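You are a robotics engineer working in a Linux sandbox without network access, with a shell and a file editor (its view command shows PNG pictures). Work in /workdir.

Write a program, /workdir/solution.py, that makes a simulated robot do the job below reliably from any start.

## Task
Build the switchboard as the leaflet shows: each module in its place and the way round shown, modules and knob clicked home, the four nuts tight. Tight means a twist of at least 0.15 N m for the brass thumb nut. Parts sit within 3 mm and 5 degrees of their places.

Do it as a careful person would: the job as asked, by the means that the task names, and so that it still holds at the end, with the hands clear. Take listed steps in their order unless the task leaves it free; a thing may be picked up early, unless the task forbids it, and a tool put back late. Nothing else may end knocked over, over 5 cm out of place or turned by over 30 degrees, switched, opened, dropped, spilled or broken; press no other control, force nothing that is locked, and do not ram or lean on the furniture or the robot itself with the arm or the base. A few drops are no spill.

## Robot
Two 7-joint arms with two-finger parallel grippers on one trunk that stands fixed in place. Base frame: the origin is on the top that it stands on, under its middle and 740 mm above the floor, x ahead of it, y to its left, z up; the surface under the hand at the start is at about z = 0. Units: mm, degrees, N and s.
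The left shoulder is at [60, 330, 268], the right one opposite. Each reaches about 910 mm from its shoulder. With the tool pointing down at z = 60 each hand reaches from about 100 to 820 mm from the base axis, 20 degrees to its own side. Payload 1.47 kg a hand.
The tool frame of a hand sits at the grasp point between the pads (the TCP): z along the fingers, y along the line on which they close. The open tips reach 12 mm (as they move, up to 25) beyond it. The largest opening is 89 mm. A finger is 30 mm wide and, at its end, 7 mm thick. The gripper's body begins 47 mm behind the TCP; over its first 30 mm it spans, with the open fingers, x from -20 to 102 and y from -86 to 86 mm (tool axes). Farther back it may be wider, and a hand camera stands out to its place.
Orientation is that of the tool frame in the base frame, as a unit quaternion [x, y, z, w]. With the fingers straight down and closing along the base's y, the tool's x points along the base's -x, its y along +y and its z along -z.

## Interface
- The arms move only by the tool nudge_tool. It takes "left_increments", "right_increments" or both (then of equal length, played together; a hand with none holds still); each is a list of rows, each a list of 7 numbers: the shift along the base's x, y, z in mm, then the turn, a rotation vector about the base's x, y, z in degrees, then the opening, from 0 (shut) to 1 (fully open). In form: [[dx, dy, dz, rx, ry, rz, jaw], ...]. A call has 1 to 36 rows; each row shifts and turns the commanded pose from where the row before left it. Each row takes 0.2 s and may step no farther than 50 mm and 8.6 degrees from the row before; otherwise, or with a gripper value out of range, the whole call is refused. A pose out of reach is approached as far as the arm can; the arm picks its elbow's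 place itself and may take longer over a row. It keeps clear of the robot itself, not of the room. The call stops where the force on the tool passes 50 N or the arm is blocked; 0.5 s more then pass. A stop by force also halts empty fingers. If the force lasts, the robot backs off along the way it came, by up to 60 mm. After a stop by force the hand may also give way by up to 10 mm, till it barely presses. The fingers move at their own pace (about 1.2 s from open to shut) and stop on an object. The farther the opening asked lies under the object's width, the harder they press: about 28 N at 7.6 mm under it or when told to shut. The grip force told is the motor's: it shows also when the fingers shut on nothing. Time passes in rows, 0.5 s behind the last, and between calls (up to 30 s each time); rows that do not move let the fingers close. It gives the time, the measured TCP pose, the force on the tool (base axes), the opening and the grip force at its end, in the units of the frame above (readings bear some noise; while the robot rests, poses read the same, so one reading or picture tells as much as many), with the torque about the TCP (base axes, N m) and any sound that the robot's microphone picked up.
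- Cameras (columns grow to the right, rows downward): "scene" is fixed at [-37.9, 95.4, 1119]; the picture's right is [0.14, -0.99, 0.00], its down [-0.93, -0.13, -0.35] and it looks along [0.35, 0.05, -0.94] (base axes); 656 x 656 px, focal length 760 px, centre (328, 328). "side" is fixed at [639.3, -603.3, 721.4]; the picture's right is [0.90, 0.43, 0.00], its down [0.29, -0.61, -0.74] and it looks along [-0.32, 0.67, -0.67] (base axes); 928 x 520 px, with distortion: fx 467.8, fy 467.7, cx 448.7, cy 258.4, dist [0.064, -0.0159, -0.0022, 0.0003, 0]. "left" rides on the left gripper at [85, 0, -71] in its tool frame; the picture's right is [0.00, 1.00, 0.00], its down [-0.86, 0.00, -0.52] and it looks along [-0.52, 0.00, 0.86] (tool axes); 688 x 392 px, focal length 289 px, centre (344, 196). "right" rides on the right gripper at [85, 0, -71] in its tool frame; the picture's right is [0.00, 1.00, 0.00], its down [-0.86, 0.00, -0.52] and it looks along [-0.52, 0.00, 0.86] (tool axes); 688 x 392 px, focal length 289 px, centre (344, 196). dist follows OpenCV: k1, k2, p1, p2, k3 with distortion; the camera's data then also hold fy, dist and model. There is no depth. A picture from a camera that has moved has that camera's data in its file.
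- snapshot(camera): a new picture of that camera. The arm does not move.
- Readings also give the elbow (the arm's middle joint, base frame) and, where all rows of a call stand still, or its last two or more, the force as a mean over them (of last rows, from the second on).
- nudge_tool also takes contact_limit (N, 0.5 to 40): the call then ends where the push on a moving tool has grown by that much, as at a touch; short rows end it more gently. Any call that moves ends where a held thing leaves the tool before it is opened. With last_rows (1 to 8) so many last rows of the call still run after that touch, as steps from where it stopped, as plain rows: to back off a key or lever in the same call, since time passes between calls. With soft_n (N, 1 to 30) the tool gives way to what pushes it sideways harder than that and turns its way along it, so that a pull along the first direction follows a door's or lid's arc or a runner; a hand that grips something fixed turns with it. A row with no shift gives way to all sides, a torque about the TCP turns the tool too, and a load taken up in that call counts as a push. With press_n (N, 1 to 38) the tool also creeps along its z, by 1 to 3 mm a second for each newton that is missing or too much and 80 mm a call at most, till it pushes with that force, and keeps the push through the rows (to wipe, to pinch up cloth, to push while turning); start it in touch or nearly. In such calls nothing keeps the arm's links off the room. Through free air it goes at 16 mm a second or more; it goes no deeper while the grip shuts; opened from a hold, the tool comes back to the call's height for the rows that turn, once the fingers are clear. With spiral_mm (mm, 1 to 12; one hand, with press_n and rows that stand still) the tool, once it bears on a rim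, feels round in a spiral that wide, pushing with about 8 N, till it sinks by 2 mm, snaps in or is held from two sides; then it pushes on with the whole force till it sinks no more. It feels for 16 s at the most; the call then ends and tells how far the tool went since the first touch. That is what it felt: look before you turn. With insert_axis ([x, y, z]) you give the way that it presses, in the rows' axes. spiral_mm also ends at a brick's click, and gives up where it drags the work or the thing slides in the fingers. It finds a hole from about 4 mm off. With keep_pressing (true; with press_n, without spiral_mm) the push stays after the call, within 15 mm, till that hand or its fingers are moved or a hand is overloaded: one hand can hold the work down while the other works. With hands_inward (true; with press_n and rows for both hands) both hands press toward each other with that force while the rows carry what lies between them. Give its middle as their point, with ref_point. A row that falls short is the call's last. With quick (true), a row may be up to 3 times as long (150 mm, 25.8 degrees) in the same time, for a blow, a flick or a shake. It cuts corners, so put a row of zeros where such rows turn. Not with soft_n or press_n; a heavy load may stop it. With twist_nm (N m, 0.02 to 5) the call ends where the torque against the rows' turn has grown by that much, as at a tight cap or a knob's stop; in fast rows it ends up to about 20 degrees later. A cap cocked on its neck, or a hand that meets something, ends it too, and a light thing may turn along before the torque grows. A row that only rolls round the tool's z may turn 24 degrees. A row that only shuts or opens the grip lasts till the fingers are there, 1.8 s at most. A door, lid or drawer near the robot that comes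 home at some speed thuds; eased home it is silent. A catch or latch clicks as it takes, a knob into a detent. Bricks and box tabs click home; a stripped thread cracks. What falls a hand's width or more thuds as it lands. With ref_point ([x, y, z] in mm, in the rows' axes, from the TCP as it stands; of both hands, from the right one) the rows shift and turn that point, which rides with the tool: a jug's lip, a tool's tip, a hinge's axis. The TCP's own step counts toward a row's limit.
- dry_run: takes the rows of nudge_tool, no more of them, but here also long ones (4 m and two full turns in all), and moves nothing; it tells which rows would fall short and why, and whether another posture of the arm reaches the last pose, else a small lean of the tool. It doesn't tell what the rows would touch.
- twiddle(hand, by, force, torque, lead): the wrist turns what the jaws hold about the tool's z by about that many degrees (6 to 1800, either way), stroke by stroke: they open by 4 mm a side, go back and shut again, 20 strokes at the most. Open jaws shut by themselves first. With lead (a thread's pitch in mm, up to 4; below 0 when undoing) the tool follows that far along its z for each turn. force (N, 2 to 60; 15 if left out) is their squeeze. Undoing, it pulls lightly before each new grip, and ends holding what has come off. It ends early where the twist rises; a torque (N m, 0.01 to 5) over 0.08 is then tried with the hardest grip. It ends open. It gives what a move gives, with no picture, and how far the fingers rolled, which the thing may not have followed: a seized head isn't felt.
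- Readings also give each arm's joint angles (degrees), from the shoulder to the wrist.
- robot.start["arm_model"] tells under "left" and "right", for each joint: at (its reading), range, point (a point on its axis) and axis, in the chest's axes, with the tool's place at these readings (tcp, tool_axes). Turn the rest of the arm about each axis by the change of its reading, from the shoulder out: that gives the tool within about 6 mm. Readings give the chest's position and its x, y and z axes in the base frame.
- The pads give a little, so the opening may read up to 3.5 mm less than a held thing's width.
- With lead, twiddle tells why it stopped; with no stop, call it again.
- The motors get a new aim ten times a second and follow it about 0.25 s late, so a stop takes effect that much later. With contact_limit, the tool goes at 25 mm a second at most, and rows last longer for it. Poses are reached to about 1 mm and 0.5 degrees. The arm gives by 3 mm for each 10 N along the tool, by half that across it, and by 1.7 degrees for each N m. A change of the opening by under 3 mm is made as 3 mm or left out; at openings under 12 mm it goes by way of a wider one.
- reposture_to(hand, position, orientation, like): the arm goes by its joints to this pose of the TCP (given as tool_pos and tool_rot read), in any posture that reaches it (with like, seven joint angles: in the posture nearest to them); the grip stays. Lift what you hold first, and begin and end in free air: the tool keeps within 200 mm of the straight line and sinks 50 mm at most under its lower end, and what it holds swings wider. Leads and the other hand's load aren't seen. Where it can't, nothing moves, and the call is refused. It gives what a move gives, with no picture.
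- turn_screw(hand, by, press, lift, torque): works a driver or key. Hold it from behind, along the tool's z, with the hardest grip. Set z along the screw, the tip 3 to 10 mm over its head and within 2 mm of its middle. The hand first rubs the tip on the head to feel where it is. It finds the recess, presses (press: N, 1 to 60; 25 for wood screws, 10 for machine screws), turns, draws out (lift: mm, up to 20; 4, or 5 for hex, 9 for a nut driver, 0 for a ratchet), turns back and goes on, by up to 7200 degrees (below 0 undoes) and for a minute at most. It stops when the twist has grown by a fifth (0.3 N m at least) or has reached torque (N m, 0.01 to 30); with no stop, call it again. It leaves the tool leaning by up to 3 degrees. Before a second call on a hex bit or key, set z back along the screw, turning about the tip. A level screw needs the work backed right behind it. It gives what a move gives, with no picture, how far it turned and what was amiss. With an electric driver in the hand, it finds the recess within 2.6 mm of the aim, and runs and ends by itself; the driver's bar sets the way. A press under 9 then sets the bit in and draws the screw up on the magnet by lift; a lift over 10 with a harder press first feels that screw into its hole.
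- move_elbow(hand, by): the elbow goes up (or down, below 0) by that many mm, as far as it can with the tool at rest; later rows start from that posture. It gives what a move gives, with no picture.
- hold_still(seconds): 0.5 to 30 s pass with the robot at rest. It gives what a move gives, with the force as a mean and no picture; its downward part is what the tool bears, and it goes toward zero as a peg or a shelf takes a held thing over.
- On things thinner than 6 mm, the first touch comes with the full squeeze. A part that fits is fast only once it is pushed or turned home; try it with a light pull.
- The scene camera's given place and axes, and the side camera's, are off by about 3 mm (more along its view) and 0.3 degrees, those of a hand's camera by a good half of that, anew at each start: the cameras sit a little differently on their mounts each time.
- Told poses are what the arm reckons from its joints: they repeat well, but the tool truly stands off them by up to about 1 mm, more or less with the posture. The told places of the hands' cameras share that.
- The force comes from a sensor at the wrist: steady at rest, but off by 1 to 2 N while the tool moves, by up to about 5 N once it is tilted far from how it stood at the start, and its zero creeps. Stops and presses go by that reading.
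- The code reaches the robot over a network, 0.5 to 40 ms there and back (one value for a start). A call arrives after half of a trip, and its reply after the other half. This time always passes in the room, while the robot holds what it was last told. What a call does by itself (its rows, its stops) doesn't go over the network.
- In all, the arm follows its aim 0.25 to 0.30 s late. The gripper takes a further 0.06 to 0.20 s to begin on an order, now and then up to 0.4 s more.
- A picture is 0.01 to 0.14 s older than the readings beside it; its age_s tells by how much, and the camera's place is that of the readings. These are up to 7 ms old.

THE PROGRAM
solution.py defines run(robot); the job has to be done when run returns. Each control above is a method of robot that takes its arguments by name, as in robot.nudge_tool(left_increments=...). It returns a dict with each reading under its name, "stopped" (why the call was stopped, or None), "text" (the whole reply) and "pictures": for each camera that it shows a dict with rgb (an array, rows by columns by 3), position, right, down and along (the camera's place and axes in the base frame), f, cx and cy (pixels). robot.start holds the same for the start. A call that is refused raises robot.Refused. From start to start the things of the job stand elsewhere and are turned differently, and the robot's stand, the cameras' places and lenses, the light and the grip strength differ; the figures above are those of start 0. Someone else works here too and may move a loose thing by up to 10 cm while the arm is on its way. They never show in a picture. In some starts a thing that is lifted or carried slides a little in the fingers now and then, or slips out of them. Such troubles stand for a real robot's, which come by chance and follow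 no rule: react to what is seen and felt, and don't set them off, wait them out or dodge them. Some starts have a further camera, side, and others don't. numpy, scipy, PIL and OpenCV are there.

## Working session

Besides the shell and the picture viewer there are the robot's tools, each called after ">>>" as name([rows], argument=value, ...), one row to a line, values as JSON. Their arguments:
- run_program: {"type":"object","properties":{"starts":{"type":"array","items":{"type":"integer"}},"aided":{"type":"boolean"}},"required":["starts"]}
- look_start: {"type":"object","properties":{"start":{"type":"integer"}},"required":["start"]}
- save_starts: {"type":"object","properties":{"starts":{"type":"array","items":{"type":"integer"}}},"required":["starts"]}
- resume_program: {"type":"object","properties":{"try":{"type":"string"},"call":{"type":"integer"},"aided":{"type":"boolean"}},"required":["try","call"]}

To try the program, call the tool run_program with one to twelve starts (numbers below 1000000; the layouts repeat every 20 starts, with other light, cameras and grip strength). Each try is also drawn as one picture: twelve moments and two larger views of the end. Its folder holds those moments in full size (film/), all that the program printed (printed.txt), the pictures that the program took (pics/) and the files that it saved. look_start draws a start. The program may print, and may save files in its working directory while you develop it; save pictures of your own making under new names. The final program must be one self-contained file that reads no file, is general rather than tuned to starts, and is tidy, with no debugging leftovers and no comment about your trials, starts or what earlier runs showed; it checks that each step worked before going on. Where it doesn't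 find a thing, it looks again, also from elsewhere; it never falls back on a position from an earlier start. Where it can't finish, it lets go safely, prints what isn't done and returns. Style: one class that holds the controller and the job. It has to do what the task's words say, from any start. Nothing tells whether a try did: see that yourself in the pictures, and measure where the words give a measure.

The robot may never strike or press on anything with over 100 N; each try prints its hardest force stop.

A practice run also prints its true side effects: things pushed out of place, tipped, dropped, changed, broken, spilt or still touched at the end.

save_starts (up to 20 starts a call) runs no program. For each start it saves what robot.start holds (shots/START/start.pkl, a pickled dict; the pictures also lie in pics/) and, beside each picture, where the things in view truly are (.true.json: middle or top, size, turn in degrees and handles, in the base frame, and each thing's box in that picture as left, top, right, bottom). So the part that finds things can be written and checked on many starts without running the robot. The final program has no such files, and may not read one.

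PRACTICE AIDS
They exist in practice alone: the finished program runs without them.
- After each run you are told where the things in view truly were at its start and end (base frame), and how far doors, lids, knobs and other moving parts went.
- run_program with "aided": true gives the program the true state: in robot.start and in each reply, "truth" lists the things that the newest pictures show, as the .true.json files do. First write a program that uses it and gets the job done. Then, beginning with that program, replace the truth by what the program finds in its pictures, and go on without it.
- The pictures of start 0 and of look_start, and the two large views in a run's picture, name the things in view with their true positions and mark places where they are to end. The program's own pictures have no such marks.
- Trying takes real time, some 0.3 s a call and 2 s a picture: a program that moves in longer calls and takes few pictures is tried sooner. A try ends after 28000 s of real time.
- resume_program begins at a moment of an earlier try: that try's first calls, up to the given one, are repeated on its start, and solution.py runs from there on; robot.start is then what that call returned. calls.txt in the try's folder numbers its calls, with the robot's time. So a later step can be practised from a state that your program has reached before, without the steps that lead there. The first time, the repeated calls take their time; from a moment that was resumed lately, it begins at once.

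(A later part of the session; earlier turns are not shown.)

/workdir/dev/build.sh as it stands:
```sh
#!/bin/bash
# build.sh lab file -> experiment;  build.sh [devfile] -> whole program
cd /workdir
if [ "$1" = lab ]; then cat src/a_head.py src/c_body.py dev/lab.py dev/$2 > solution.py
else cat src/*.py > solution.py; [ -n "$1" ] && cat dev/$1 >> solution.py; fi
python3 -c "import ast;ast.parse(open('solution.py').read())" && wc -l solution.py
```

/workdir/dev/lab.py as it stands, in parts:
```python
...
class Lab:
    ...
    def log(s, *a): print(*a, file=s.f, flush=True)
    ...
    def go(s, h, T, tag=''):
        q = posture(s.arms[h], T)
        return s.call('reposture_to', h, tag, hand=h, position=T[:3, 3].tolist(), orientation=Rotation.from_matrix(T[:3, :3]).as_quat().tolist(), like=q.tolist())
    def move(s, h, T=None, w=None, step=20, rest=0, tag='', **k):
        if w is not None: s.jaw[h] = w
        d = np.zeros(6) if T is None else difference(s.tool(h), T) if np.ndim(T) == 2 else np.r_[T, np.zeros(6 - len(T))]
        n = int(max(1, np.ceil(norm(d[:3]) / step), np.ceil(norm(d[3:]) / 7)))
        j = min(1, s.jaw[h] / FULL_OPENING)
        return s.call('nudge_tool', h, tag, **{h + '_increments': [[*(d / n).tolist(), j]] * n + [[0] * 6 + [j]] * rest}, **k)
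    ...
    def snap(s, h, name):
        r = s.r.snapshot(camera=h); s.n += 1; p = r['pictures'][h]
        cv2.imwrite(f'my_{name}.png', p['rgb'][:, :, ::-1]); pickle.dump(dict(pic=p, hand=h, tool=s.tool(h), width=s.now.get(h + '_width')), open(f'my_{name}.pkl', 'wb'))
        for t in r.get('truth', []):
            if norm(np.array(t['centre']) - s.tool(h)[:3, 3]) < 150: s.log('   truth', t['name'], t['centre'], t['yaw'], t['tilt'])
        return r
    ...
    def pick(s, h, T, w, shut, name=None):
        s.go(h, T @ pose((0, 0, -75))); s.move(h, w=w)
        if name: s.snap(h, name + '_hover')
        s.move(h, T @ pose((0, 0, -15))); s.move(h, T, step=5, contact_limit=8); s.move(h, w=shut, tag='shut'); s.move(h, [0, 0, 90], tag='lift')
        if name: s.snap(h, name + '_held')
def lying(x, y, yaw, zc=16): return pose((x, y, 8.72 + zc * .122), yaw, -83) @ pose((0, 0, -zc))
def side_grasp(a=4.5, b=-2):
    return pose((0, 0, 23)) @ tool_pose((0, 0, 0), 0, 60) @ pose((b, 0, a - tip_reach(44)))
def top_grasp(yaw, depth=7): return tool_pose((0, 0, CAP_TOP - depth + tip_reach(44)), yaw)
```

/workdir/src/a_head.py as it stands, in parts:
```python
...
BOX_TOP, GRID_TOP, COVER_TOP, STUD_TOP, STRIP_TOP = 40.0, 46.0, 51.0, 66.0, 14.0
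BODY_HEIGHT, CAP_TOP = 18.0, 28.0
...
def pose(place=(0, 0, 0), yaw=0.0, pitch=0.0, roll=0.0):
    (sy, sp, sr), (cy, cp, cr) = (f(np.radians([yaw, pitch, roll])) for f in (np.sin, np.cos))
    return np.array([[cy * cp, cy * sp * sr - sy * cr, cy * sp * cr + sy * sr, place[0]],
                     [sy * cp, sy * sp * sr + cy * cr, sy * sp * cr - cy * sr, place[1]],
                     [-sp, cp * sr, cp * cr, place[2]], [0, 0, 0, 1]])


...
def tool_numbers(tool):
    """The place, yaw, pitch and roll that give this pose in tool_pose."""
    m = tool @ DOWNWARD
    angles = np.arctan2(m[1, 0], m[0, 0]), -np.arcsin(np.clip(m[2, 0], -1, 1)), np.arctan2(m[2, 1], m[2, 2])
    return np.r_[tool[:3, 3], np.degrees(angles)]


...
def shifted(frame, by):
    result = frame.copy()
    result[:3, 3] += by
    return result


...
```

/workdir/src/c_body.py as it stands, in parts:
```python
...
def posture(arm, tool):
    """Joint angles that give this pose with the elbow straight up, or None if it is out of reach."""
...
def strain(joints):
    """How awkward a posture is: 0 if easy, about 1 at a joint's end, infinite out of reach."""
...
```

```bash
cd /workdir && R=$(ls -d runs/* | tail -1); grep -v "truth [^r]" $R/log.txt | cut -c1-150
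```

```text
1 108.5 nudge  l [303.2 277.   90.8 -85.8   0.2   0.2] F [-0.2, 0.5, -0.3] T [-0.08, -0.03, -0.01] w 45.1 27.6 
2 109.5 nudge push l [303.3 277.2  89.5 -85.8   0.2   0.2] F [-0.3, 0.6, -0.3] T [-0.1, -0.05, -0.01] w 45.1 28.0 
3 110.4 nudge push l [303.5 277.   88.8 -85.8   0.2   0.3] F [-0.1, 0.0, 0.7] T [-0.13, -0.09, -0.03] w 45.1 27.9 
4 111.4 nudge push l [303.4 276.6  87.9 -85.8   0.2   0.3] F [-0.3, -0.2, 1.0] T [-0.11, -0.06, -0.02] w 45.1 27.7 
5 112.3 nudge push l [303.7 276.6  87.3 -85.8   0.2   0.3] F [-0.4, -0.4, 1.4] T [-0.11, -0.06, -0.02] w 45.1 28.0 
6 113.3 nudge push l [303.5 276.8  86.1 -85.9  -0.    0.2] F [-0.7, -3.0, 1.4] T [-0.18, -0.03, -0.03] w 45.1 27.8 
7 114.3 nudge push l [303.7 276.4  85.4 -85.9   0.2   0.2] F [-0.7, -0.9, 1.7] T [-0.06, -0.04, 0.0] w 45.1 27.4 
8 115.2 nudge push l [303.7 276.5  84.5 -85.9   0.2   0.2] F [-1.5, -0.1, 3.6] T [-0.07, 0.0, -0.01] w 45.1 28.5 
9 116.2 nudge push l [303.7 276.7  84.4 -85.9  -0.    0.2] F [-2.0, -2.4, 5.3] T [-0.17, 0.08, -0.04] w 45.1 28.1 
10 117.1 nudge push l [303.9 276.5  83.9 -85.8   0.2   0.1] F [-3.0, 0.2, 6.8] T [-0.1, 0.01, -0.03] w 45.1 27.6 
   truth rocker switch module [304.0, 277.0, 56.0] -85.0 0
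12 118.2 nudge push l [303.7 276.7  83.9 -85.8  -0.    0.3] F [-1.7, -1.7, 7.0] T [-0.13, 0.0, -0.02] w 45.1 27.7 
13 119.1 nudge push l [304.2 276.6  81.6 -85.9  -0.    0.3] F [0.3, -1.3, 3.3] T [-0.14, -0.02, -0.04] w 45.1 28.0 
14 120.1 nudge push l [304.  276.5  80.  -85.8   0.2   0.4] F [0.7, 0.5, 3.3] T [-0.02, 0.01, -0.01] w 45.1 27.5 
15 121.0 nudge push l [304.  276.7  80.  -85.8   0.1   0.4] F [-0.3, -2.2, 4.1] T [-0.08, -0.04, -0.03] w 45.1 27.9 
16 122.0 nudge push l [304.  276.6  78.9 -85.8   0.2   0.4] F [-0.4, 0.7, 4.6] T [-0.06, -0.05, -0.02] w 45.1 27.5 
17 123.0 nudge push l [304.1 276.8  78.5 -85.8  -0.    0.3] F [-0.9, -1.6, 5.9] T [-0.13, -0.04, -0.03] w 45.1 27.4 
   truth rocker switch module [304.0, 278.0, 50.0] -85.0 0
19 124.0 nudge push l [304.  276.5  78.2 -85.8   0.1   0.3] F [-2.4, 1.5, 8.9] T [-0.03, 0.0, -0.03] w 45.1 28.3 
20 124.9 nudge push l [304.  276.7  78.1 -85.9   0.1   0.2] F [-2.9, -1.0, 9.6] T [-0.16, 0.03, -0.04] w 45.1 28.0 
21 125.9 nudge push l [304.  276.5  77.8 -85.8   0.3   0.3] F [-3.6, 1.5, 11.8] T [0.03, 0.07, -0.02] w 45.1 27.8 
22 126.8 nudge push l [304.3 276.6  77.4 -85.9   0.2   0.2] F [-5.0, -0.7, 14.4] T [-0.12, 0.12, -0.04] w 45.1 27.8 
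23 127.8 nudge push l [304.4 276.5  76.9 -85.9   0.2   0.2] F [-5.2, 0.1, 15.4] T [-0.08, 0.12, -0.06] w 45.1 28.5 
24 128.8 nudge push l [304.4 276.6  76.9 -85.9   0.2   0.2] F [-6.7, -0.4, 18.3] T [-0.13, 0.17, -0.06] w 45.1 27.3 
25 129.7 nudge push l [304.2 276.6  76.5 -85.9   0.2   0.2] F [-7.3, -0.3, 19.9] T [-0.13, 0.17, -0.07] w 45.1 27.3 
26 130.7 nudge push l [304.3 276.6  76.5 -85.9   0.1   0.1] F [-9.4, 0.1, 24.1] T [-0.12, 0.21, -0.07] w 45.1 27.9 
27 131.7 nudge push l [304.5 276.8  72.4 -85.9   0.2   0.2] F [-5.5, -1.0, 16.1] T [-0.1, 0.12, -0.06] w 45.1 27.3 {'heard': 'snap'}
28 132.6 nudge push l [304.6 276.8  72.3 -85.9   0.1   0.1] F [-6.7, -1.0, 18.8] T [-0.06, 0.2, -0.06] w 45.1 27.7 
29 133.6 nudge push l [304.6 276.8  72.3 -85.9   0.2   0. ] F [-7.9, -0.6, 21.6] T [-0.03, 0.27, -0.05] w 45.1 28.0 
30 134.5 nudge push l [304.6 276.8  72.3 -85.9   0.2   0. ] F [-7.2, -0.6, 20.0] T [-0.08, 0.05, -0.12] w 45.1 27.8 
31 135.5 nudge push l [304.6 276.8  72.3 -85.9   0.2   0. ] F [-9.6, -0.1, 24.0] T [-0.12, 0.12, -0.12] w 45.1 28.2 
32 136.4 nudge push l [304.7 276.8  72.3 -85.9   0.2   0. ] F [-11.2, 0.0, 27.6] T [-0.06, 0.3, -0.04] w 45.1 28.3 
33 137.4 nudge push l [304.7 276.8  72.2 -85.9   0.2   0. ] F [-12.2, 0.6, 30.5] T [-0.03, 0.35, -0.05] w 45.1 27.6 
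   truth rocker switch module [305.0, 278.0, 44.0] -86.0 0
```

```bash
cd /workdir && cat > dev/e8.py <<'E'

def run(robot):
    L = Lab(robot); h = 'left'; box = pose((269.3, 241.3, 0), -86); T = box @ pose((-33.75, 37, GRID_TOP - BODY_HEIGHT)) @ top_grasp(0)
    L.log(tool_numbers(T)); texts = set()
    for off in ((0, 0), (1.2, 0), (0, 1.2), (-1.2, -1.2)):
        for v in range(5):
            S = shifted(T, [*off, 21]); L.go(h, shifted(S, [0, 0, 10]), tag='-'); L.move(h, [0, 0, -10], tag='-')
            t = f'V{v}{off}'
            if v == 0: r = L.move(h, [0, 0, -19], step=2, contact_limit=10, tag=t)
            if v == 1: r = L.move(h, rest=15, press_n=8, tag=t)
            if v == 2: r = L.move(h, rest=15, press_n=8, soft_n=1, tag=t)
            if v == 3: r = L.move(h, [0, 0, -19], step=1.5, soft_n=1, tag=t)
            if v == 4: r = L.move(h, rest=10, press_n=9, spiral_mm=2, tag=t)
            L.move(h, [0, 0, 30], tag='-')
E
dev/build.sh lab e8.py
```

```text
271 solution.py
```

>>> resume_program(try="009_start0", call=85)

```text
start 0: the program ran to its end; ended at 272 s after 80 calls; force stops 0; side effects: board switch is still touched; picture: runs/011_start0/film.png
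truly, at the start (base frame, mm): wooden back box middle [269.0, 241.0, 33.0], turned -86.0 degrees; module grid middle [284.0, 526.0, 17.0], turned -95.0 degrees; cover plate middle [245.0, -85.0, 17.0], turned -109.0 degrees; rocker switch module middle [437.0, 503.0, 11.0], turned 84.0 degrees; five-pin socket module middle [426.0, 401.0, 14.0], turned 101.0 degrees; trip breaker module middle [431.0, 566.0, 11.0], turned -67.0 degrees; rocker switch module middle [499.0, 390.0, 11.0], turned 60.0 degrees; five-pin socket module middle [511.0, 509.0, 14.0], turned -101.0 degrees; rocker switch module middle [428.0, 643.0, 11.0], turned -146.0 degrees; rocker switch module middle [461.0, 284.0, 11.0], turned -127.0 degrees; fan regulator module middle [590.0, -103.0, 19.0], turned -49.0 degrees; pilot lamp module middle [536.0, -204.0, 11.0], turned -99.0 degrees; rocker switch module middle [428.0, -121.0, 11.0], turned 82.0 degrees; charging socket module middle [419.0, -215.0, 14.0], turned 113.0 degrees; rocker switch module middle [536.0, -289.0, 11.0], turned -98.0 degrees; regulator knob middle [449.0, -4.0, 8.0], turned -150.0 degrees
truly, at the end (base frame, mm): wooden back box middle [267.0, 242.0, 33.0], turned -86.0 degrees; module grid middle [266.0, 242.0, 65.0], turned -86.0 degrees; cover plate middle [245.0, -85.0, 17.0], turned -109.0 degrees; rocker switch module middle [437.0, 503.0, 11.0], turned 84.0 degrees; five-pin socket module middle [226.0, 285.0, 63.0], turned -86.0 degrees; trip breaker module middle [431.0, 566.0, 11.0], turned -67.0 degrees; rocker switch module middle [499.0, 390.0, 11.0], turned 60.0 degrees; five-pin socket module middle [511.0, 509.0, 14.0], turned -101.0 degrees; rocker switch module middle [300.0, 279.0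, 75.0], turned -86.0 degrees; rocker switch module middle [461.0, 284.0, 11.0], turned -127.0 degrees; fan regulator module middle [590.0, -103.0, 19.0], turned -49.0 degrees; pilot lamp module middle [536.0, -204.0, 11.0], turned -99.0 degrees; rocker switch module middle [428.0, -121.0, 11.0], turned 82.0 degrees; charging socket module middle [419.0, -215.0, 14.0], turned 113.0 degrees; rocker switch module middle [536.0, -289.0, 11.0], turned -98.0 degrees; regulator knob middle [449.0, -4.0, 8.0], turned -150.0 degrees
```

```bash
cd /workdir && R=$(ls -d runs/* | tail -1); grep -v " - l.* $" $R/log.txt | cut -c1-330; grep "nudge - " $R/log.txt | sed -n '1~2p' | cut -c1-70
```

```text
[303.85558887 277.54877622  72.48181818 -86.          -0.           0.        ]
3 111.1 nudge V0(0, 0) l [304.2 276.9  87.  -86.    0.   -0.2] F [-0.1, 0.2, -0.2] T [-0.13, 0.02, -0.01] w 45.1 27.6 {'stopped': "stopped in row 6 (left hand): the force on the tool changed by as much as was asked; the commanded pose now lies on the row's line, as far along as the tool got", 'stopped in row 6 (left hand)': "the
7 117.4 nudge V1(0, 0) l [304.5 277.1  83.3 -86.   -0.1  -0.1] F [-3.0, -1.3, 9.8] T [-0.1, 0.09, -0.02] w 45.1 28.1 
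11 123.6 nudge V2(0, 0) l [304.  276.8  81.4 -86.   -0.2  -0. ] F [0.9, 1.8, 4.1] T [0.0, -0.05, -0.01] w 45.1 28.2 
15 129.3 nudge V3(0, 0) l [304.1 277.2  78.  -86.1   0.3  -0.2] F [-3.6, -0.9, 9.4] T [-0.06, 0.1, -0.04] w 45.1 27.8 
19 138.7 nudge V4(0, 0) l [303.6 276.3  77.8 -85.4   0.4   0.3] F [-0.4, 0.2, -2.1] T [-0.02, -0.01, -0.03] w 44.9 27.9 {'stopped': 'stopped in row 11 (left hand): it sank and bears again, or is held from two sides; the commanded pose is now the measured one', 'the left tool went since the first touch': [-0.6, -1.3, -0.4], 'stop
23 144.2 nudge V0(1.2, 0) l [305.4 277.8  78.2 -86.    0.1  -0.1] F [-0.7, 0.4, 0.1] T [-0.04, 0.05, -0.02] w 44.9 27.6 {'stopped': "stopped in row 10 (left hand): the force on the tool changed by as much as was asked; the commanded pose now lies on the row's line, as far along as the tool got", 'stopped in row 10 (left hand)': 
27 150.4 nudge V1(1.2, 0) l [305.5 277.2  78.3 -85.9   0.2   0. ] F [-1.7, 1.8, 4.4] T [0.03, -0.02, 0.0] w 44.9 27.9 
31 156.7 nudge V2(1.2, 0) l [305.8 277.9  78.3 -85.9  -0.6  -0.7] F [-0.3, -0.2, 5.8] T [-0.06, -0.09, 0.0] w 44.9 27.9 
35 162.3 nudge V3(1.2, 0) l [305.7 277.9  78.4 -85.9  -0.4  -1.1] F [-1.7, 1.9, 6.4] T [0.04, 0.06, -0.01] w 44.9 28.3 
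39 182.8 nudge V4(1.2, 0) l [305.7 276.9  77.4 -86.6   0.3   0. ] F [0.6, 4.6, 3.2] T [0.17, -0.13, 0.08] w 44.9 27.8 {'the left tool went since the first touch': [0.5, -0.4, -1.1]}
43 188.2 nudge V0(0, 1.2) l [304.3 278.3  78.6 -85.9  -0.    0.2] F [-0.1, -0.4, -1.9] T [0.05, 0.01, 0.0] w 44.9 28.4 {'stopped': "stopped in row 10 (left hand): the force on the tool changed by as much as was asked; the commanded pose now lies on the row's line, as far along as the tool got", 'stopped in row 10 (left hand)': "
47 194.5 nudge V1(0, 1.2) l [304.4 278.4  78.8 -86.2  -0.1  -0.2] F [-2.3, 0.7, 5.3] T [-0.04, 0.08, -0.01] w 44.9 28.3 
51 200.8 nudge V2(0, 1.2) l [305.  278.1  78.1 -86.9   0.   -1. ] F [1.3, -1.4, 3.4] T [-0.08, -0.18, 0.24] w 44.9 28.2 
55 206.4 nudge V3(0, 1.2) l [304.5 278.7  78.1 -86.3   0.   -0.8] F [-3.4, 0.8, 8.4] T [0.01, 0.13, 0.0] w 44.9 28.0 
59 226.9 nudge V4(0, 1.2) l [303.5 278.9  77.2 -85.4  -0.    0.2] F [-2.3, -1.5, 7.9] T [-0.02, 0.1, 0.0] w 45.1 27.7 {'the left tool went since the first touch': [-0.4, 0.3, -1.2]}
63 232.2 nudge V0(-1.2, -1.2) l [302.8 276.6  78.1 -85.8   0.1  -0.2] F [-0.6, 0.1, -2.3] T [-0.03, -0.06, -0.02] w 44.9 28.7 {'stopped': "stopped in row 10 (left hand): the force on the tool changed by as much as was asked; the commanded pose now lies on the row's line, as far along as the tool got", 'stopped in row 10 (left ha
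67 238.5 nudge V1(-1.2, -1.2) l [303.  276.7  78.2 -85.9   0.1  -0.2] F [-1.6, 1.3, 5.1] T [0.07, -0.02, 0.0] w 44.9 27.6 
71 244.7 nudge V2(-1.2, -1.2) l [303.9 276.8  78.1 -86.7   0.   -1.3] F [0.2, -1.0, 5.2] T [0.0, -0.09, 0.04] w 44.9 27.8 
75 250.4 nudge V3(-1.2, -1.2) l [303.6 276.6  77.7 -86.3  -0.7  -1.2] F [-1.7, 1.7, 7.2] T [0.06, 0.06, -0.03] w 44.9 27.8 
79 270.9 nudge V4(-1.2, -1.2) l [301.2 277.3  77.  -85.6  -0.3  -0.3] F [-2.3, -2.8, 5.9] T [-0.06, 0.02, 0.01] w 44.9 27.4 {'the left tool went since the first touch': [-1.8, 0.6, -1.1]}
2 109.3 nudge - l [303.4 278.   93.6 -85.8   0.2  -0.2] F [0.0, 0.5, -
6 113.6 nudge - l [303.4 277.8  93.  -86.    0.1  -0.2] F [-0.5, 0.3, 
10 119.9 nudge - l [303.7 277.6  93.1 -86.    0.1  -0.2] F [-0.3, 0.4,
14 126.2 nudge - l [303.1 277.1  93.1 -86.   -0.1  -0.1] F [-1.0, 0.4,
18 131.8 nudge - l [303.4 277.3  92.8 -86.2  -0.    0.2] F [-0.9, 0.5,
22 141.2 nudge - l [304.8 277.7  93.1 -85.9   0.1   0.1] F [-1.4, 0.2,
26 146.7 nudge - l [304.8 277.1  93.3 -86.    0.2   0.1] F [-0.2, 0.5,
30 152.9 nudge - l [305.1 277.7  93.4 -86.    0.2   0.1] F [-0.5, 0.0,
34 159.2 nudge - l [304.6 278.   93.2 -85.9  -0.2  -0. ] F [-0.5, 0.3,
38 164.8 nudge - l [304.6 278.2  93.  -85.9  -0.2  -0. ] F [-0.2, 0.2,
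42 185.3 nudge - l [304.  278.5  94.  -85.8  -0.3  -0.2] F [1.3, -3.1,
46 190.7 nudge - l [303.9 278.8  94.1 -85.8  -0.4   0.1] F [1.4, -2.4,
50 197.0 nudge - l [303.7 278.3  93.9 -85.9  -0.2  -0. ] F [1.2, -0.9,
54 203.3 nudge - l [303.4 278.6  93.6 -86.3   0.1  -0.1] F [-0.4, 0.3,
58 208.9 nudge - l [302.9 278.9  93.9 -86.1   0.   -0.3] F [-1.0, -0.3
62 229.4 nudge - l [303.1 276.5  93.9 -85.4   0.1   0.1] F [2.1, 2.0, 
66 234.7 nudge - l [302.8 276.8  94.5 -85.4  -0.    0.2] F [1.9, 0.4, 
70 241.0 nudge - l [302.8 276.5  93.8 -85.5   0.1   0.1] F [2.1, 1.2, 
74 247.2 nudge - l [302.3 276.4  93.6 -86.3  -0.1  -0.1] F [-0.6, 0.4,
78 252.9 nudge - l [302.3 276.7  93.4 -86.1  -0.1  -0.1] F [0.0, 0.2, 
```

```bash
cd /workdir && cat > dev/e9.py <<'E'

def run(robot):
    L = Lab(robot); h = 'left'; box = pose((269.3, 241.3, 0), -86)
    for sx, sy in ((56.25, 37), (78.75, -37), (-33.75, 37)):
        T = box @ pose((sx, sy, GRID_TOP - BODY_HEIGHT)) @ top_grasp(0)
        L.log(tool_numbers(T))
        L.go(h, shifted(T, [0, 0, 40]), tag='-'); L.move(h, [0, 0, -21], tag='-')
        for i in range(6): L.move(h, [0, 0, -2], tag='in')
        L.snap(h, f'in{sx}')
        for ax in (0, 1):
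            for s in (1, 1, -1, -1, -1, -1, 1, 1): L.move(h, box[:3, ax] * s * .7, tag=f'scan{ax}')
        L.move(h, w=54, tag='open'); L.move(h, rest=3); L.snap(h, f'loose{sx}')
        L.move(h, [0, 0, -6]); L.move(h, w=30, tag='shut'); L.move(h, [0, 0, 12], tag='up'); L.move(h, [0, 0, 27], tag='up');  L.snap(h, f'out{sx}')
E
dev/build.sh lab e9.py
```

```text
270 solution.py
```

>>> resume_program(try="009_start0", call=85, aided=true)

```text
start 0: the program ran to its end; ended at 185 s after 99 calls; force stops 0; side effects: board switch is still touched; picture: runs/012_start0/film.png
truly, at the start (base frame, mm): wooden back box middle [269.0, 241.0, 33.0], turned -86.0 degrees; module grid middle [284.0, 526.0, 17.0], turned -95.0 degrees; cover plate middle [245.0, -85.0, 17.0], turned -109.0 degrees; rocker switch module middle [437.0, 503.0, 11.0], turned 84.0 degrees; five-pin socket module middle [426.0, 401.0, 14.0], turned 101.0 degrees; trip breaker module middle [431.0, 566.0, 11.0], turned -67.0 degrees; rocker switch module middle [499.0, 390.0, 11.0], turned 60.0 degrees; five-pin socket module middle [511.0, 509.0, 14.0], turned -101.0 degrees; rocker switch module middle [428.0, 643.0, 11.0], turned -146.0 degrees; rocker switch module middle [461.0, 284.0, 11.0], turned -127.0 degrees; fan regulator module middle [590.0, -103.0, 19.0], turned -49.0 degrees; pilot lamp module middle [536.0, -204.0, 11.0], turned -99.0 degrees; rocker switch module middle [428.0, -121.0, 11.0], turned 82.0 degrees; charging socket module middle [419.0, -215.0, 14.0], turned 113.0 degrees; rocker switch module middle [536.0, -289.0, 11.0], turned -98.0 degrees; regulator knob middle [449.0, -4.0, 8.0], turned -150.0 degrees
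truly, at the end (base frame, mm): wooden back box middle [284.0, 332.0, 33.0], turned -71.0 degrees; module grid middle [268.0, 330.0, 69.0], turned -92.0 degrees; cover plate middle [245.0, -85.0, 17.0], turned -109.0 degrees; rocker switch module middle [437.0, 503.0, 11.0], turned 84.0 degrees; five-pin socket module middle [233.0, 374.0, 56.0], turned -92.0 degrees; trip breaker module middle [431.0, 566.0, 11.0], turned -67.0 degrees; rocker switch module middle [499.0, 390.0, 11.0], turned 60.0 degrees; five-pin socket module middle [511.0, 509.0, 14.0], turned -101.0 degrees; rocker switch module middle [304.0, 275.0, 93.0], turned -92.0 degrees; rocker switch module middle [461.0, 284.0, 11.0], turned -127.0 degrees; fan regulator module middle [590.0, -103.0, 19.0], turned -49.0 degrees; pilot lamp module middle [536.0, -204.0, 11.0], turned -99.0 degrees; rocker switch module middle [428.0, -121.0, 11.0], turned 82.0 degrees; charging socket module middle [419.0, -215.0, 14.0], turned 113.0 degrees; rocker switch module middle [536.0, -289.0, 11.0], turned -98.0 degrees; regulator knob middle [449.0, -4.0, 8.0], turned -150.0 degrees
```

```bash
cd /workdir && R=$(ls -d runs/* | tail -1); grep -v "truth [^rm]" $R/log.txt | cut -c1-130
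```

```text
[310.13367151 187.7680117   72.48181818 -86.          -0.           0.        ]
1 109.0 repos - l [310.  187.4 112.8 -86.2  -0.2  -0.1] F [-0.2, 0.4, -0.6] T [-0.06, -0.01, -0.01] w 45.1 27.8 
2 110.0 nudge - l [310.  187.4  91.5 -86.2  -0.1  -0.1] F [-0.3, 0.2, -0.4] T [-0.02, -0.03, -0.01] w 45.1 27.9 
3 110.7 nudge in l [310.3 187.4  89.  -86.2  -0.1  -0.1] F [-0.3, 0.6, -0.3] T [-0.09, -0.04, -0.01] w 45.1 27.6 
4 111.6 nudge in l [310.7 187.6  88.1 -86.3  -0.2  -0. ] F [-0.7, -1.4, 1.4] T [-0.07, -0.13, -0.03] w 45.1 28.2 
5 112.4 nudge in l [310.5 187.1  87.3 -86.3  -0.2  -0. ] F [-2.7, -2.3, 5.2] T [-0.08, -0.07, -0.03] w 45.1 27.6 
6 113.1 nudge in l [310.3 187.4  85.  -86.3  -0.4  -0.1] F [-1.9, -3.0, 3.9] T [-0.12, 0.0, -0.02] w 45.1 27.8 
7 113.9 nudge in l [310.3 187.4  84.5 -86.3  -0.4  -0.1] F [-3.2, -1.9, 7.4] T [-0.13, 0.05, -0.03] w 45.1 28.8 
8 114.7 nudge in l [310.6 187.1  83.6 -86.3  -0.2  -0.1] F [-4.5, -1.4, 10.2] T [-0.04, 0.09, -0.04] w 45.1 28.1 
   truth module grid [269.0, 241.0, 43.0] -86.0 0
   truth rocker switch module [310.0, 188.0, 55.0] -86.0 0
10 115.5 nudge scan0 l [310.4 186.9  80.6 -86.2  -0.2  -0.1] F [-1.3, 0.0, 3.2] T [-0.07, 0.0, -0.01] w 45.1 27.5 
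11 116.2 nudge scan0 l [310.4 186.6  80.5 -86.1   0.   -0.2] F [-0.9, 1.8, 3.8] T [0.02, -0.02, -0.01] w 45.1 27.8 
12 117.0 nudge scan0 l [310.4 186.6  80.5 -86.2  -0.1  -0.1] F [-0.7, 0.4, 3.3] T [-0.05, 0.0, -0.01] w 45.1 27.5 
13 117.8 nudge scan0 l [310.4 187.1  80.4 -86.2  -0.3  -0.2] F [-0.8, -1.8, 2.7] T [-0.13, 0.0, 0.0] w 45.1 28.5 
14 118.5 nudge scan0 l [310.4 187.2  80.4 -86.4  -0.3  -0.2] F [-0.9, -2.9, 2.5] T [-0.15, 0.01, 0.0] w 45.1 27.9 
15 119.3 nudge scan0 l [310.2 187.6  80.4 -86.3  -0.6  -0.1] F [-1.1, -5.4, 1.7] T [-0.27, -0.02, 0.0] w 45.1 28.0 
16 120.0 nudge scan0 l [310.2 187.5  80.4 -86.3  -0.6  -0.1] F [-1.1, -3.5, 2.3] T [-0.22, -0.02, -0.01] w 45.1 27.8 
17 120.8 nudge scan0 l [310.2 187.5  80.4 -86.3  -0.6  -0.1] F [-1.0, -3.5, 2.2] T [-0.2, -0.04, -0.02] w 45.1 28.3 
18 121.6 nudge scan1 l [310.2 187.2  80.3 -86.2  -0.2  -0.1] F [-1.2, -0.6, 3.0] T [-0.1, -0.07, -0.02] w 45.1 27.4 
19 122.3 nudge scan1 l [310.4 187.2  80.3 -86.4  -0.2  -0.3] F [-3.6, -1.0, 4.3] T [-0.08, -0.01, -0.03] w 45.1 28.1 
20 123.1 nudge scan1 l [310.4 187.2  80.3 -86.4  -0.2  -0.3] F [-3.4, -1.0, 4.2] T [-0.08, 0.01, -0.03] w 45.1 28.0 
21 123.8 nudge scan1 l [310.3 187.3  80.3 -86.4  -0.2  -0.1] F [-1.4, -2.9, 2.7] T [-0.14, -0.03, -0.02] w 45.1 27.9 
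22 124.6 nudge scan1 l [310.  187.4  80.3 -86.3  -0.4   0.1] F [1.0, -2.3, 1.5] T [-0.14, -0.1, -0.02] w 45.1 28.5 
23 125.4 nudge scan1 l [310.  187.4  80.3 -86.2  -0.4   0.1] F [0.9, -2.4, 1.7] T [-0.14, -0.12, -0.01] w 45.1 27.6 
24 126.1 nudge scan1 l [310.  187.4  80.3 -86.2  -0.4   0.1] F [0.9, -2.5, 1.5] T [-0.12, -0.11, -0.01] w 45.1 27.9 
25 126.9 nudge scan1 l [310.1 187.2  80.2 -86.2  -0.2  -0.1] F [-0.4, -0.4, 3.2] T [-0.08, 0.0, 0.0] w 45.1 27.8 
26 128.0 nudge open l [309.9 188.   79.1 -86.2  -0.2  -0.1] F [-0.4, 0.6, 0.2] T [-0.1, -0.05, 0.0] w 54.0 0.1 
27 129.4 nudge  l [309.9 188.   79.1 -86.2  -0.2  -0.1] F [-0.3, 0.5, 0.1] T [-0.07, -0.03, 0.0] w 54.0 0.0 
   truth module grid [269.0, 241.0, 43.0] -86.0 0
   truth rocker switch module [309.0, 188.0, 52.0] -86.0 4
29 130.2 nudge  l [310.4 188.1  73.5 -86.2  -0.2  -0.1] F [-0.3, 0.1, -0.2] T [-0.02, -0.06, -0.01] w 54.0 0.1 
30 131.6 nudge shut l [310.5 188.1  73.6 -86.2  -0.2  -0.1] F [-0.4, 0.2, 0.3] T [-0.01, -0.06, 0.0] w 44.9 28.4 
31 132.3 nudge up l [309.6 188.3  84.5 -86.2  -0.2  -0.1] F [-0.6, -1.3, -2.1] T [-0.01, -0.04, -0.02] w 44.9 27.8 
32 133.3 nudge up l [309.5 188.4 110.8 -86.2  -0.4   0.1] F [-1.8, 2.2, -3.7] T [-0.12, -0.13, -0.01] w 44.9 27.9 
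   truth module grid [269.0, 241.0, 70.0] -86.0 8
   truth rocker switch module [309.0, 188.0, 89.0] -86.0 1
[237.88345245 160.16084151  72.48181818 -86.          -0.           0.        ]
34 134.3 repos - l [243.8 154.3 118.3 -88.   -0.8   1.7] F [10.3, -8.7, 1.2] T [-0.16, -0.52, -1.07] w 47.2 27.8 
35 135.3 nudge - l [241.2 156.1  95.6 -87.1  -0.8   0.6] F [7.3, -5.8, 2.1] T [-0.17, 0.06, -0.63] w 48.0 28.0 
36 136.1 nudge in l [241.1 156.   94.4 -87.1  -0.7   0.4] F [6.1, -5.1, 3.4] T [-0.2, 0.03, -0.62] w 48.0 28.1 
37 136.8 nudge in l [241.1 155.9  94.3 -87.1  -0.8   0.5] F [3.4, -2.4, 9.5] T [-0.18, -0.01, -0.64] w 48.0 28.2 
38 137.6 nudge in l [241.2 155.9  94.3 -87.1  -0.8   0.5] F [1.4, -0.5, 14.7] T [-0.11, 0.0, -0.61] w 48.0 27.3 
39 138.3 nudge in l [241.4 155.7  93.5 -86.9  -0.8   0.6] F [0.6, 0.3, 17.9] T [-0.1, -0.02, -0.51] w 48.0 28.2 
40 139.1 nudge in l [242.1 155.6  90.5 -86.6  -1.    0.3] F [2.7, -0.4, 14.6] T [-0.24, 0.13, -0.38] w 48.0 27.5 
41 139.9 nudge in l [242.1 155.5  90.4 -86.6  -1.    0.3] F [2.6, 3.1, 19.9] T [-0.18, 0.15, -0.39] w 48.0 27.5 
   truth module grid [212.0, 214.0, 58.0] -97.0 6
   truth rocker switch module [242.0, 155.0, 70.0] -96.0 6
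43 140.7 nudge scan0 l [242.1 155.5  90.4 -86.6  -1.    0.3] F [2.8, 3.0, 19.7] T [-0.17, 0.18, -0.39] w 48.0 27.9 
44 141.4 nudge scan0 l [242.3 155.4  90.1 -86.7  -0.8  -0. ] F [4.5, 4.9, 19.1] T [-0.13, 0.37, -0.46] w 48.0 27.7 
45 142.2 nudge scan0 l [242.3 155.4  90.1 -86.7  -0.8  -0. ] F [4.6, 5.0, 19.1] T [-0.15, 0.37, -0.45] w 48.0 27.7 
46 142.9 nudge scan0 l [242.3 155.4  90.1 -86.7  -0.9  -0.1] F [4.7, 2.2, 16.8] T [-0.21, 0.37, -0.45] w 48.0 27.9 
47 143.7 nudge scan0 l [242.3 155.4  90.1 -86.7  -1.   -0. ] F [4.2, -1.1, 15.5] T [-0.24, 0.39, -0.43] w 48.0 28.2 
48 144.5 nudge scan0 l [242.4 155.5  90.1 -86.7  -1.1  -0. ] F [0.3, -5.4, 15.4] T [-0.31, 0.38, -0.4] w 48.0 27.9 
49 145.2 nudge scan0 l [242.3 155.5  90.1 -86.7  -1.1  -0. ] F [3.7, -0.9, 15.6] T [-0.32, 0.34, -0.43] w 48.0 28.1 
50 146.0 nudge scan0 l [242.3 155.5  90.1 -86.7  -1.1  -0. ] F [3.9, -0.9, 15.7] T [-0.32, 0.37, -0.44] w 48.0 27.3 
51 146.8 nudge scan1 l [242.4 155.5  90.  -86.7  -1.1  -0. ] F [0.7, 1.1, 17.8] T [-0.31, 0.34, -0.43] w 48.0 28.0 
52 147.5 nudge scan1 l [242.5 155.5  89.9 -86.7  -1.   -0.2] F [-1.9, -0.4, 18.0] T [-0.32, 0.37, -0.4] w 48.0 27.9 
53 148.3 nudge scan1 l [242.5 155.5  89.9 -86.7  -1.   -0.2] F [1.0, 0.8, 17.6] T [-0.28, 0.4, -0.43] w 48.0 27.9 
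54 149.0 nudge scan1 l [242.5 155.5  89.9 -86.7  -1.1  -0.2] F [4.0, -1.1, 15.7] T [-0.27, 0.43, -0.44] w 48.0 28.3 
55 149.8 nudge scan1 l [242.5 155.5  89.9 -86.7  -1.1  -0.1] F [4.1, -0.9, 15.6] T [-0.32, 0.46, -0.44] w 48.0 27.8 
56 150.6 nudge scan1 l [242.5 155.5  89.9 -86.7  -1.1  -0.1] F [7.4, 0.4, 14.9] T [-0.3, 0.45, -0.47] w 48.0 27.8 
57 151.3 nudge scan1 l [242.5 155.5  89.9 -86.7  -1.2  -0.1] F [7.2, 0.4, 14.9] T [-0.32, 0.42, -0.45] w 48.0 27.4 
58 152.1 nudge scan1 l [242.5 155.5  89.9 -86.7  -1.2  -0.1] F [3.9, -0.7, 15.6] T [-0.35, 0.41, -0.44] w 48.0 27.7 
59 154.5 nudge open l [242.  155.1  91.  -86.8  -1.3  -0. ] F [-0.4, 0.5, -0.7] T [-0.07, -0.05, -0.01] w 54.4 0.1 
60 155.8 nudge  l [242.  155.1  91.  -86.8  -1.3  -0. ] F [-0.3, 0.5, -0.6] T [-0.08, -0.03, -0.01] w 54.4 0.0 
   truth module grid [212.0, 214.0, 57.0] -97.0 6
   truth rocker switch module [242.0, 154.0, 71.0] -97.0 6
62 156.6 nudge  l [242.2 155.8  82.2 -86.1  -0.4   0.1] F [2.2, -3.4, 12.8] T [0.14, 0.13, 0.01] w 57.6 6.5 
63 157.8 nudge shut l [244.8 156.   85.5 -87.1  -0.2  -0.6] F [6.8, 1.6, 22.4] T [0.32, 0.77, -0.57] w 48.8 28.0 
64 158.6 nudge up l [241.3 156.9  88.6 -87.2  -0.5   0.2] F [7.5, -3.8, 1.2] T [-0.12, 0.08, -0.62] w 48.8 27.8 
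65 159.5 nudge up l [239.2 159.4 112.3 -86.9  -0.1   0.2] F [3.4, -1.8, -1.8] T [-0.08, -0.15, -0.4] w 48.8 27.8 
   truth module grid [210.0, 218.0, 78.0] -98.0 8
   truth rocker switch module [239.0, 158.0, 88.0] -97.0 7
[303.85558887 277.54877622  72.48181818 -86.          -0.           0.        ]
67 160.9 repos - l [303.9 277.8 111.8 -85.8  -0.2  -0.1] F [-0.8, -4.2, -1.3] T [-0.2, -0.01, 0.06] w 47.5 28.4 
68 161.9 nudge - l [304.4 277.   92.  -86.2  -0.    0.2] F [0.0, -4.3, -0.8] T [-0.04, -0.07, -0.11] w 47.5 27.5 
69 162.7 nudge in l [304.1 277.5  89.7 -86.2  -0.    0.2] F [-0.2, -3.9, -1.0] T [-0.09, -0.06, -0.07] w 47.5 27.8 
70 163.4 nudge in l [304.7 277.4  87.5 -86.1  -0.    0.2] F [-0.3, -2.9, -1.2] T [-0.08, -0.13, -0.07] w 47.5 28.2 
71 164.2 nudge in l [304.5 277.2  85.9 -86.2  -0.    0.2] F [0.2, -3.5, -1.2] T [-0.06, -0.09, -0.11] w 47.5 28.3 
72 164.9 nudge in l [304.6 277.2  83.8 -86.3   0.2   0.2] F [0.6, -3.3, -0.4] T [-0.05, -0.05, -0.15] w 47.5 28.5 
73 165.7 nudge in l [304.3 277.8  82.3 -86.3  -0.    0.2] F [0.6, -3.9, -1.0] T [-0.09, -0.04, -0.14] w 47.5 27.4 
74 166.4 nudge in l [304.6 277.4  79.8 -86.3   0.2   0.2] F [0.5, -3.1, -1.0] T [-0.02, -0.07, -0.16] w 47.5 27.9 
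   truth module grid [270.0, 332.0, 45.0] -93.0 1
   truth rocker switch module [304.0, 275.0, 56.0] -93.0 7
76 167.2 nudge scan0 l [304.6 277.4  79.6 -86.3  -0.    0.2] F [0.3, -2.7, -1.0] T [-0.06, -0.07, -0.16] w 47.5 28.1 
77 168.0 nudge scan0 l [304.2 277.1  79.3 -86.2   0.2   0.1] F [0.7, 3.1, -1.2] T [0.01, -0.08, -0.12] w 47.5 28.3 
78 168.8 nudge scan0 l [304.2 277.1  79.3 -86.2   0.2   0.1] F [0.8, 3.0, -1.1] T [0.0, -0.06, -0.13] w 47.5 27.7 
79 169.5 nudge scan0 l [304.2 277.1  79.3 -86.2   0.1   0.1] F [-0.4, 0.6, -0.3] T [-0.03, -0.07, -0.16] w 47.5 27.8 
80 170.3 nudge scan0 l [304.2 277.2  79.1 -86.3  -0.    0.2] F [-0.4, -3.0, -0.7] T [-0.12, -0.06, -0.14] w 47.5 27.6 
81 171.0 nudge scan0 l [304.5 278.3  79.2 -86.1  -0.1   0.1] F [0.0, -4.4, -1.0] T [-0.08, -0.08, -0.08] w 47.5 27.7 
82 171.8 nudge scan0 l [303.3 278.   78.5 -86.1   0.2   0. ] F [-1.2, -0.8, -1.7] T [-0.04, -0.06, -0.03] w 47.5 28.3 
83 172.6 nudge scan0 l [303.5 277.6  78.8 -86.1   0.2   0. ] F [-0.3, 3.1, -2.6] T [0.01, -0.04, -0.1] w 47.5 28.0 
84 173.3 nudge scan1 l [303.8 278.   79.  -86.2   0.1  -0.1] F [-2.2, -0.1, -2.3] T [-0.04, 0.02, -0.1] w 47.5 27.8 
85 174.2 nudge scan1 l [305.4 277.5  78.8 -86.1   0.2   0. ] F [-0.5, 1.9, -2.8] T [-0.03, -0.02, -0.06] w 47.5 27.6 
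86 174.9 nudge scan1 l [304.9 277.6  79.1 -86.1   0.1   0.1] F [0.2, 1.3, -1.4] T [-0.02, -0.07, -0.08] w 47.5 27.6 
87 175.7 nudge scan1 l [303.8 277.5  78.6 -86.1   0.1   0.1] F [0.0, 1.2, -1.5] T [0.01, -0.08, -0.08] w 47.5 28.0 
88 176.5 nudge scan1 l [303.7 277.6  79.1 -86.1   0.1   0.1] F [-0.2, 0.5, -2.1] T [-0.01, -0.04, -0.08] w 47.5 28.7 
89 177.2 nudge scan1 l [303.3 277.5  78.9 -86.2   0.1   0.1] F [1.4, 0.7, -1.5] T [0.03, -0.08, -0.13] w 47.5 27.6 
90 178.0 nudge scan1 l [302.8 277.5  78.9 -86.3  -0.    0.2] F [0.7, 0.2, -2.0] T [-0.01, -0.12, -0.16] w 47.5 27.7 
91 178.7 nudge scan1 l [303.8 277.7  78.6 -86.1   0.2   0. ] F [-1.2, -0.6, -1.5] T [0.01, -0.08, -0.08] w 47.5 27.5 
92 180.1 nudge open l [303.8 277.8  79.6 -86.1   0.2   0. ] F [-0.5, 0.4, 0.2] T [-0.06, -0.07, 0.01] w 53.5 0.0 
93 181.4 nudge  l [303.8 277.9  79.5 -86.1   0.2   0. ] F [-0.4, 0.3, 0.2] T [-0.05, -0.06, 0.0] w 53.5 0.1 
   truth module grid [268.0, 333.0, 43.0] -92.0 0
   truth rocker switch module [303.0, 276.0, 53.0] -92.0 6
95 182.3 nudge  l [304.2 277.6  73.  -86.1   0.2   0. ] F [-0.3, 0.4, -0.1] T [-0.07, -0.04, -0.01] w 53.5 0.0 
96 183.4 nudge shut l [304.1 277.6  73.1 -86.1   0.2   0. ] F [-0.8, 0.6, 0.5] T [-0.05, -0.05, -0.02] w 47.5 27.6 
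97 184.2 nudge up l [303.  278.1  84.5 -86.2   0.1   0.1] F [-0.8, 2.0, -2.4] T [-0.02, -0.1, -0.08] w 47.2 28.1 
98 185.2 nudge up l [303.7 277.5 113.1 -86.1  -0.    0. ] F [0.1, 0.5, -2.4] T [-0.09, -0.01, -0.04] w 47.2 27.6 
   truth module grid [268.0, 330.0, 69.0] -92.0 12
   truth rocker switch module [304.0, 275.0, 93.0] -92.0 8
```

```bash
cd /workdir && grep -n "truth five.* \[2" runs/009_start0/log.txt; cat > dev/e10.py <<'E'

def press(L, h, T, name, top=40):
    L.move(h, [0, 0, 25]); L.snap(h, name + '_loose'); L.move(h, w=1)
    L.move(h, shifted(T, [0, 0, 2]), step=3, contact_limit=3, tag='touch')
    for i in range(30):
        r = L.move(h, [0, 0, -1.5], tag='push')
        if r[h + '_contact_force'][2] > top or r.get('heard'): break
    L.move(h, [0, 0, 70]); L.snap(h, name + '_done')
def run(robot):
    L = Lab(robot); h = 'left'; box = pose((269.3, 241.3, 0), -86); board = box @ pose((0, 0, GRID_TOP - BODY_HEIGHT))
    T = board @ pose((56.25, 37, 0)) @ top_grasp(0)
    L.go(h, shifted(T, [0, 0, 40]), tag='-'); L.move(h, [0, 0, -23.5], tag='-'); L.move(h, w=54); press(L, h, T, 'a')
    for name, part, slot, dep in (('b', lying(499, 390, 60), (78.75, -37), 16), ('c', pose((511, 509, 0), -101), (45, -37), 11)):
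        if name == 'b':
            g = side_grasp(); L.move(h, [0, 0, 60]); L.pick(h, part @ g, 62, 30)
            part = pose((520, 640, 0), 180 + 33); T = part @ g
            L.go(h, shifted(T, [0, 0, 70])); L.move(h, [0, 0, -62]); L.move(h, [0, 0, -11], step=2, contact_limit=3, tag='stand')
            L.move(h, w=60, tag='open'); L.move(h, [0, 0, 80])
        slot = board @ pose((*slot, 0))
        g = min([top_grasp(0), top_grasp(180)], key=lambda g: strain(posture(L.arms[h], part @ g)) + strain(posture(L.arms[h], slot @ g)))
        L.pick(h, part @ g, 62, 30); T = slot @ g
        L.go(h, shifted(T, [0, 1.2 * (name == 'c'), 40]), tag='-'); L.move(h, [0, 0, -20], tag='-')
        for i in range(int((20 - dep) / 1.5 + .5)): L.move(h, [0, 0, -1.5], tag='in')
        L.move(h, w=54); press(L, h, T, name)
E
dev/build.sh lab e10.py
```

```text
18:   truth five-pin socket module [229.0, 283.0, 64.0] -86.0 0
24:   truth five-pin socket module [229.0, 283.0, 43.0] -85.0 0
29:   truth five-pin socket module [229.0, 283.0, 43.0] -85.0 0
47:   truth five-pin socket module [229.0, 282.0, 42.0] -86.0 0
84:   truth five-pin socket module [229.0, 282.0, 42.0] -86.0 0
91:   truth five-pin socket module [229.0, 283.0, 42.0] -86.0 0
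97:   truth five-pin socket module [229.0, 283.0, 42.0] -86.0 0
116:   truth five-pin socket module [229.0, 283.0, 42.0] -86.0 0
281 solution.py
```

>>> resume_program(try="009_start0", call=85, aided=true)

```text
start 0: the program crashed; ended at 141 s after 32 calls; force stops 0; side effects: board switch is still touched; picture: runs/013_start0/film.png
truly, at the start (base frame, mm): wooden back box middle [269.0, 241.0, 33.0], turned -86.0 degrees; module grid middle [284.0, 526.0, 17.0], turned -95.0 degrees; cover plate middle [245.0, -85.0, 17.0], turned -109.0 degrees; rocker switch module middle [437.0, 503.0, 11.0], turned 84.0 degrees; five-pin socket module middle [426.0, 401.0, 14.0], turned 101.0 degrees; trip breaker module middle [431.0, 566.0, 11.0], turned -67.0 degrees; rocker switch module middle [499.0, 390.0, 11.0], turned 60.0 degrees; five-pin socket module middle [511.0, 509.0, 14.0], turned -101.0 degrees; rocker switch module middle [428.0, 643.0, 11.0], turned -146.0 degrees; rocker switch module middle [461.0, 284.0, 11.0], turned -127.0 degrees; fan regulator module middle [590.0, -103.0, 19.0], turned -49.0 degrees; pilot lamp module middle [536.0, -204.0, 11.0], turned -99.0 degrees; rocker switch module middle [428.0, -121.0, 11.0], turned 82.0 degrees; charging socket module middle [419.0, -215.0, 14.0], turned 113.0 degrees; rocker switch module middle [536.0, -289.0, 11.0], turned -98.0 degrees; regulator knob middle [449.0, -4.0, 8.0], turned -150.0 degrees
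truly, at the end (base frame, mm): wooden back box middle [269.0, 241.0, 33.0], turned -86.0 degrees; module grid middle [269.0, 241.0, 43.0], turned -86.0 degrees; cover plate middle [245.0, -85.0, 17.0], turned -109.0 degrees; rocker switch module middle [437.0, 503.0, 11.0], turned 84.0 degrees; five-pin socket module middle [229.0, 283.0, 42.0], turned -86.0 degrees; trip breaker module middle [431.0, 566.0, 11.0], turned -67.0 degrees; rocker switch module middle [499.0, 390.0, 101.0], turned 60.0 degrees; five-pin socket module middle [511.0, 509.0, 14.0], turned -101.0 degrees; rocker switch module middle [310.0, 187.0, 44.0], turned -86.0 degrees; rocker switch module middle [461.0, 284.0, 11.0], turned -127.0 degrees; fan regulator module middle [590.0, -103.0, 19.0], turned -49.0 degrees; pilot lamp module middle [536.0, -204.0, 11.0], turned -99.0 degrees; rocker switch module middle [428.0, -121.0, 11.0], turned 82.0 degrees; charging socket module middle [419.0, -215.0, 14.0], turned 113.0 degrees; rocker switch module middle [536.0, -289.0, 11.0], turned -98.0 degrees; regulator knob middle [449.0, -4.0, 8.0], turned -150.0 degrees
Traceback (most recent call last):
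  File "solution.py", line 274, in run
    L.go(h, shifted(T, [0, 0, 70])); L.move(h, [0, 0, -62]); L.move(h, [0, 0, -11], step=2, contact_limit=3, tag='stand')
    ~~~~^^^^^^^^^^^^^^^^^^^^^^^^^^^
  File "solution.py", line 230, in go
    return s.call('reposture_to', h, tag, hand=h, position=T[:3, 3].tolist(), orientation=Rotation.from_matrix(T[:3, :3]).as_quat().tolist(), like=q.tolist())
           ~~~~~~^^^^^^^^^^^^^^^^^^^^^^^^^^^^^^^^^^^^^^^^^^^^^^^^^^^^^^^^^^^^^^^^^^^^^^^^^^^^^^^^^^^^^^^^^^^^^^^^^^^^^^^^^^^^^^^^^^^^^^^^^^^^^^^^^^^^^^^^^^^^^
  File "solution.py", line 224, in call
    s.now = getattr(s.r, name)(**k); s.n += 1; l = s.now
            ~~~~~~~~~~~~~~~~~~^^^^^
Refused: it found no way there; nothing moved
```

```bash
cd /workdir && R=$(ls -d runs/* | tail -1); grep -E " (in|push|touch) |truth (rock|five).* \[[23]" $R/log.txt | sed "s/{'stopped.*/STOP/" | cut -c1-150
```

```text
   truth five-pin socket module [229.0, 283.0, 42.0] -86.0 0
   truth rocker switch module [311.0, 187.0, 58.0] -86.0 6
7 115.6 nudge touch l [310.4 187.7  96.6 -86.1   0.   -0.2] F [-0.4, 0.5, 0.0] T [-0.07, -0.05, -0.01] w 0.0 23.0 STOP
8 116.3 nudge push l [310.5 187.7  96.3 -86.1  -0.    0. ] F [-0.7, 0.7, 1.8] T [-0.05, -0.05, 0.0] w 0.0 22.9 
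9 117.1 nudge push l [310.7 187.4  95.6 -86.1  -0.    0. ] F [-1.0, 0.8, 3.4] T [-0.02, -0.06, -0.01] w 0.0 22.6 
10 117.8 nudge push l [310.8 187.4  95.  -86.1   0.   -0.2] F [-2.3, 1.1, 6.2] T [0.04, 0.0, -0.01] w 0.0 22.6 
11 118.6 nudge push l [310.7 187.3  94.2 -86.1   0.   -0.2] F [-2.7, 1.2, 8.6] T [0.05, 0.04, -0.01] w 0.0 22.7 
12 119.4 nudge push l [310.7 187.1  93.3 -86.   -0.    0. ] F [-1.8, 2.1, 9.9] T [0.06, 0.05, -0.01] w 0.0 22.5 
13 120.1 nudge push l [310.8 187.4  92.9 -86.1   0.   -0.2] F [-4.5, 1.0, 12.1] T [0.0, 0.11, 0.0] w 0.0 22.1 
14 120.9 nudge push l [310.7 187.5  92.8 -86.1  -0.2  -0. ] F [-3.7, 1.6, 14.1] T [0.04, 0.1, -0.01] w 0.0 22.2 
15 121.6 nudge push l [310.3 187.   87.9 -86.1   0.   -0.2] F [-4.3, -0.6, 8.3] T [0.0, 0.09, 0.01] w 0.0 22.6 
16 122.4 nudge push l [310.4 187.1  87.6 -86.1  -0.1  -0.1] F [-5.6, 0.1, 12.7] T [-0.01, 0.11, 0.0] w 0.0 22.0 
17 123.2 nudge push l [310.5 187.1  87.4 -86.1  -0.1  -0.2] F [-6.3, 0.7, 15.1] T [0.04, 0.15, 0.0] w 0.0 22.1 
18 123.9 nudge push l [310.7 187.   86.9 -86.    0.1  -0.2] F [-6.8, 3.3, 17.8] T [0.11, 0.15, 0.01] w 0.0 22.0 
19 124.7 nudge push l [311.  187.   86.6 -86.1   0.   -0.2] F [-6.4, 3.1, 19.9] T [0.08, 0.18, 0.0] w 0.0 22.1 
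20 125.4 nudge push l [311.  187.1  86.1 -86.    0.   -0.2] F [-7.4, 3.1, 22.1] T [0.15, 0.18, 0.02] w 0.0 22.1 
21 126.2 nudge push l [311.1 187.1  86.  -86.    0.1  -0.1] F [-8.5, 3.9, 24.9] T [0.17, 0.21, 0.01] w 0.0 22.0 
22 127.0 nudge push l [310.8 187.2  81.7 -86.1   0.   -0.2] F [-7.5, 3.8, 20.6] T [0.07, 0.2, -0.01] w 0.0 22.0 {'heard': 'snap'}
   truth rocker switch module [310.0, 187.0, 44.0] -86.0 0
```

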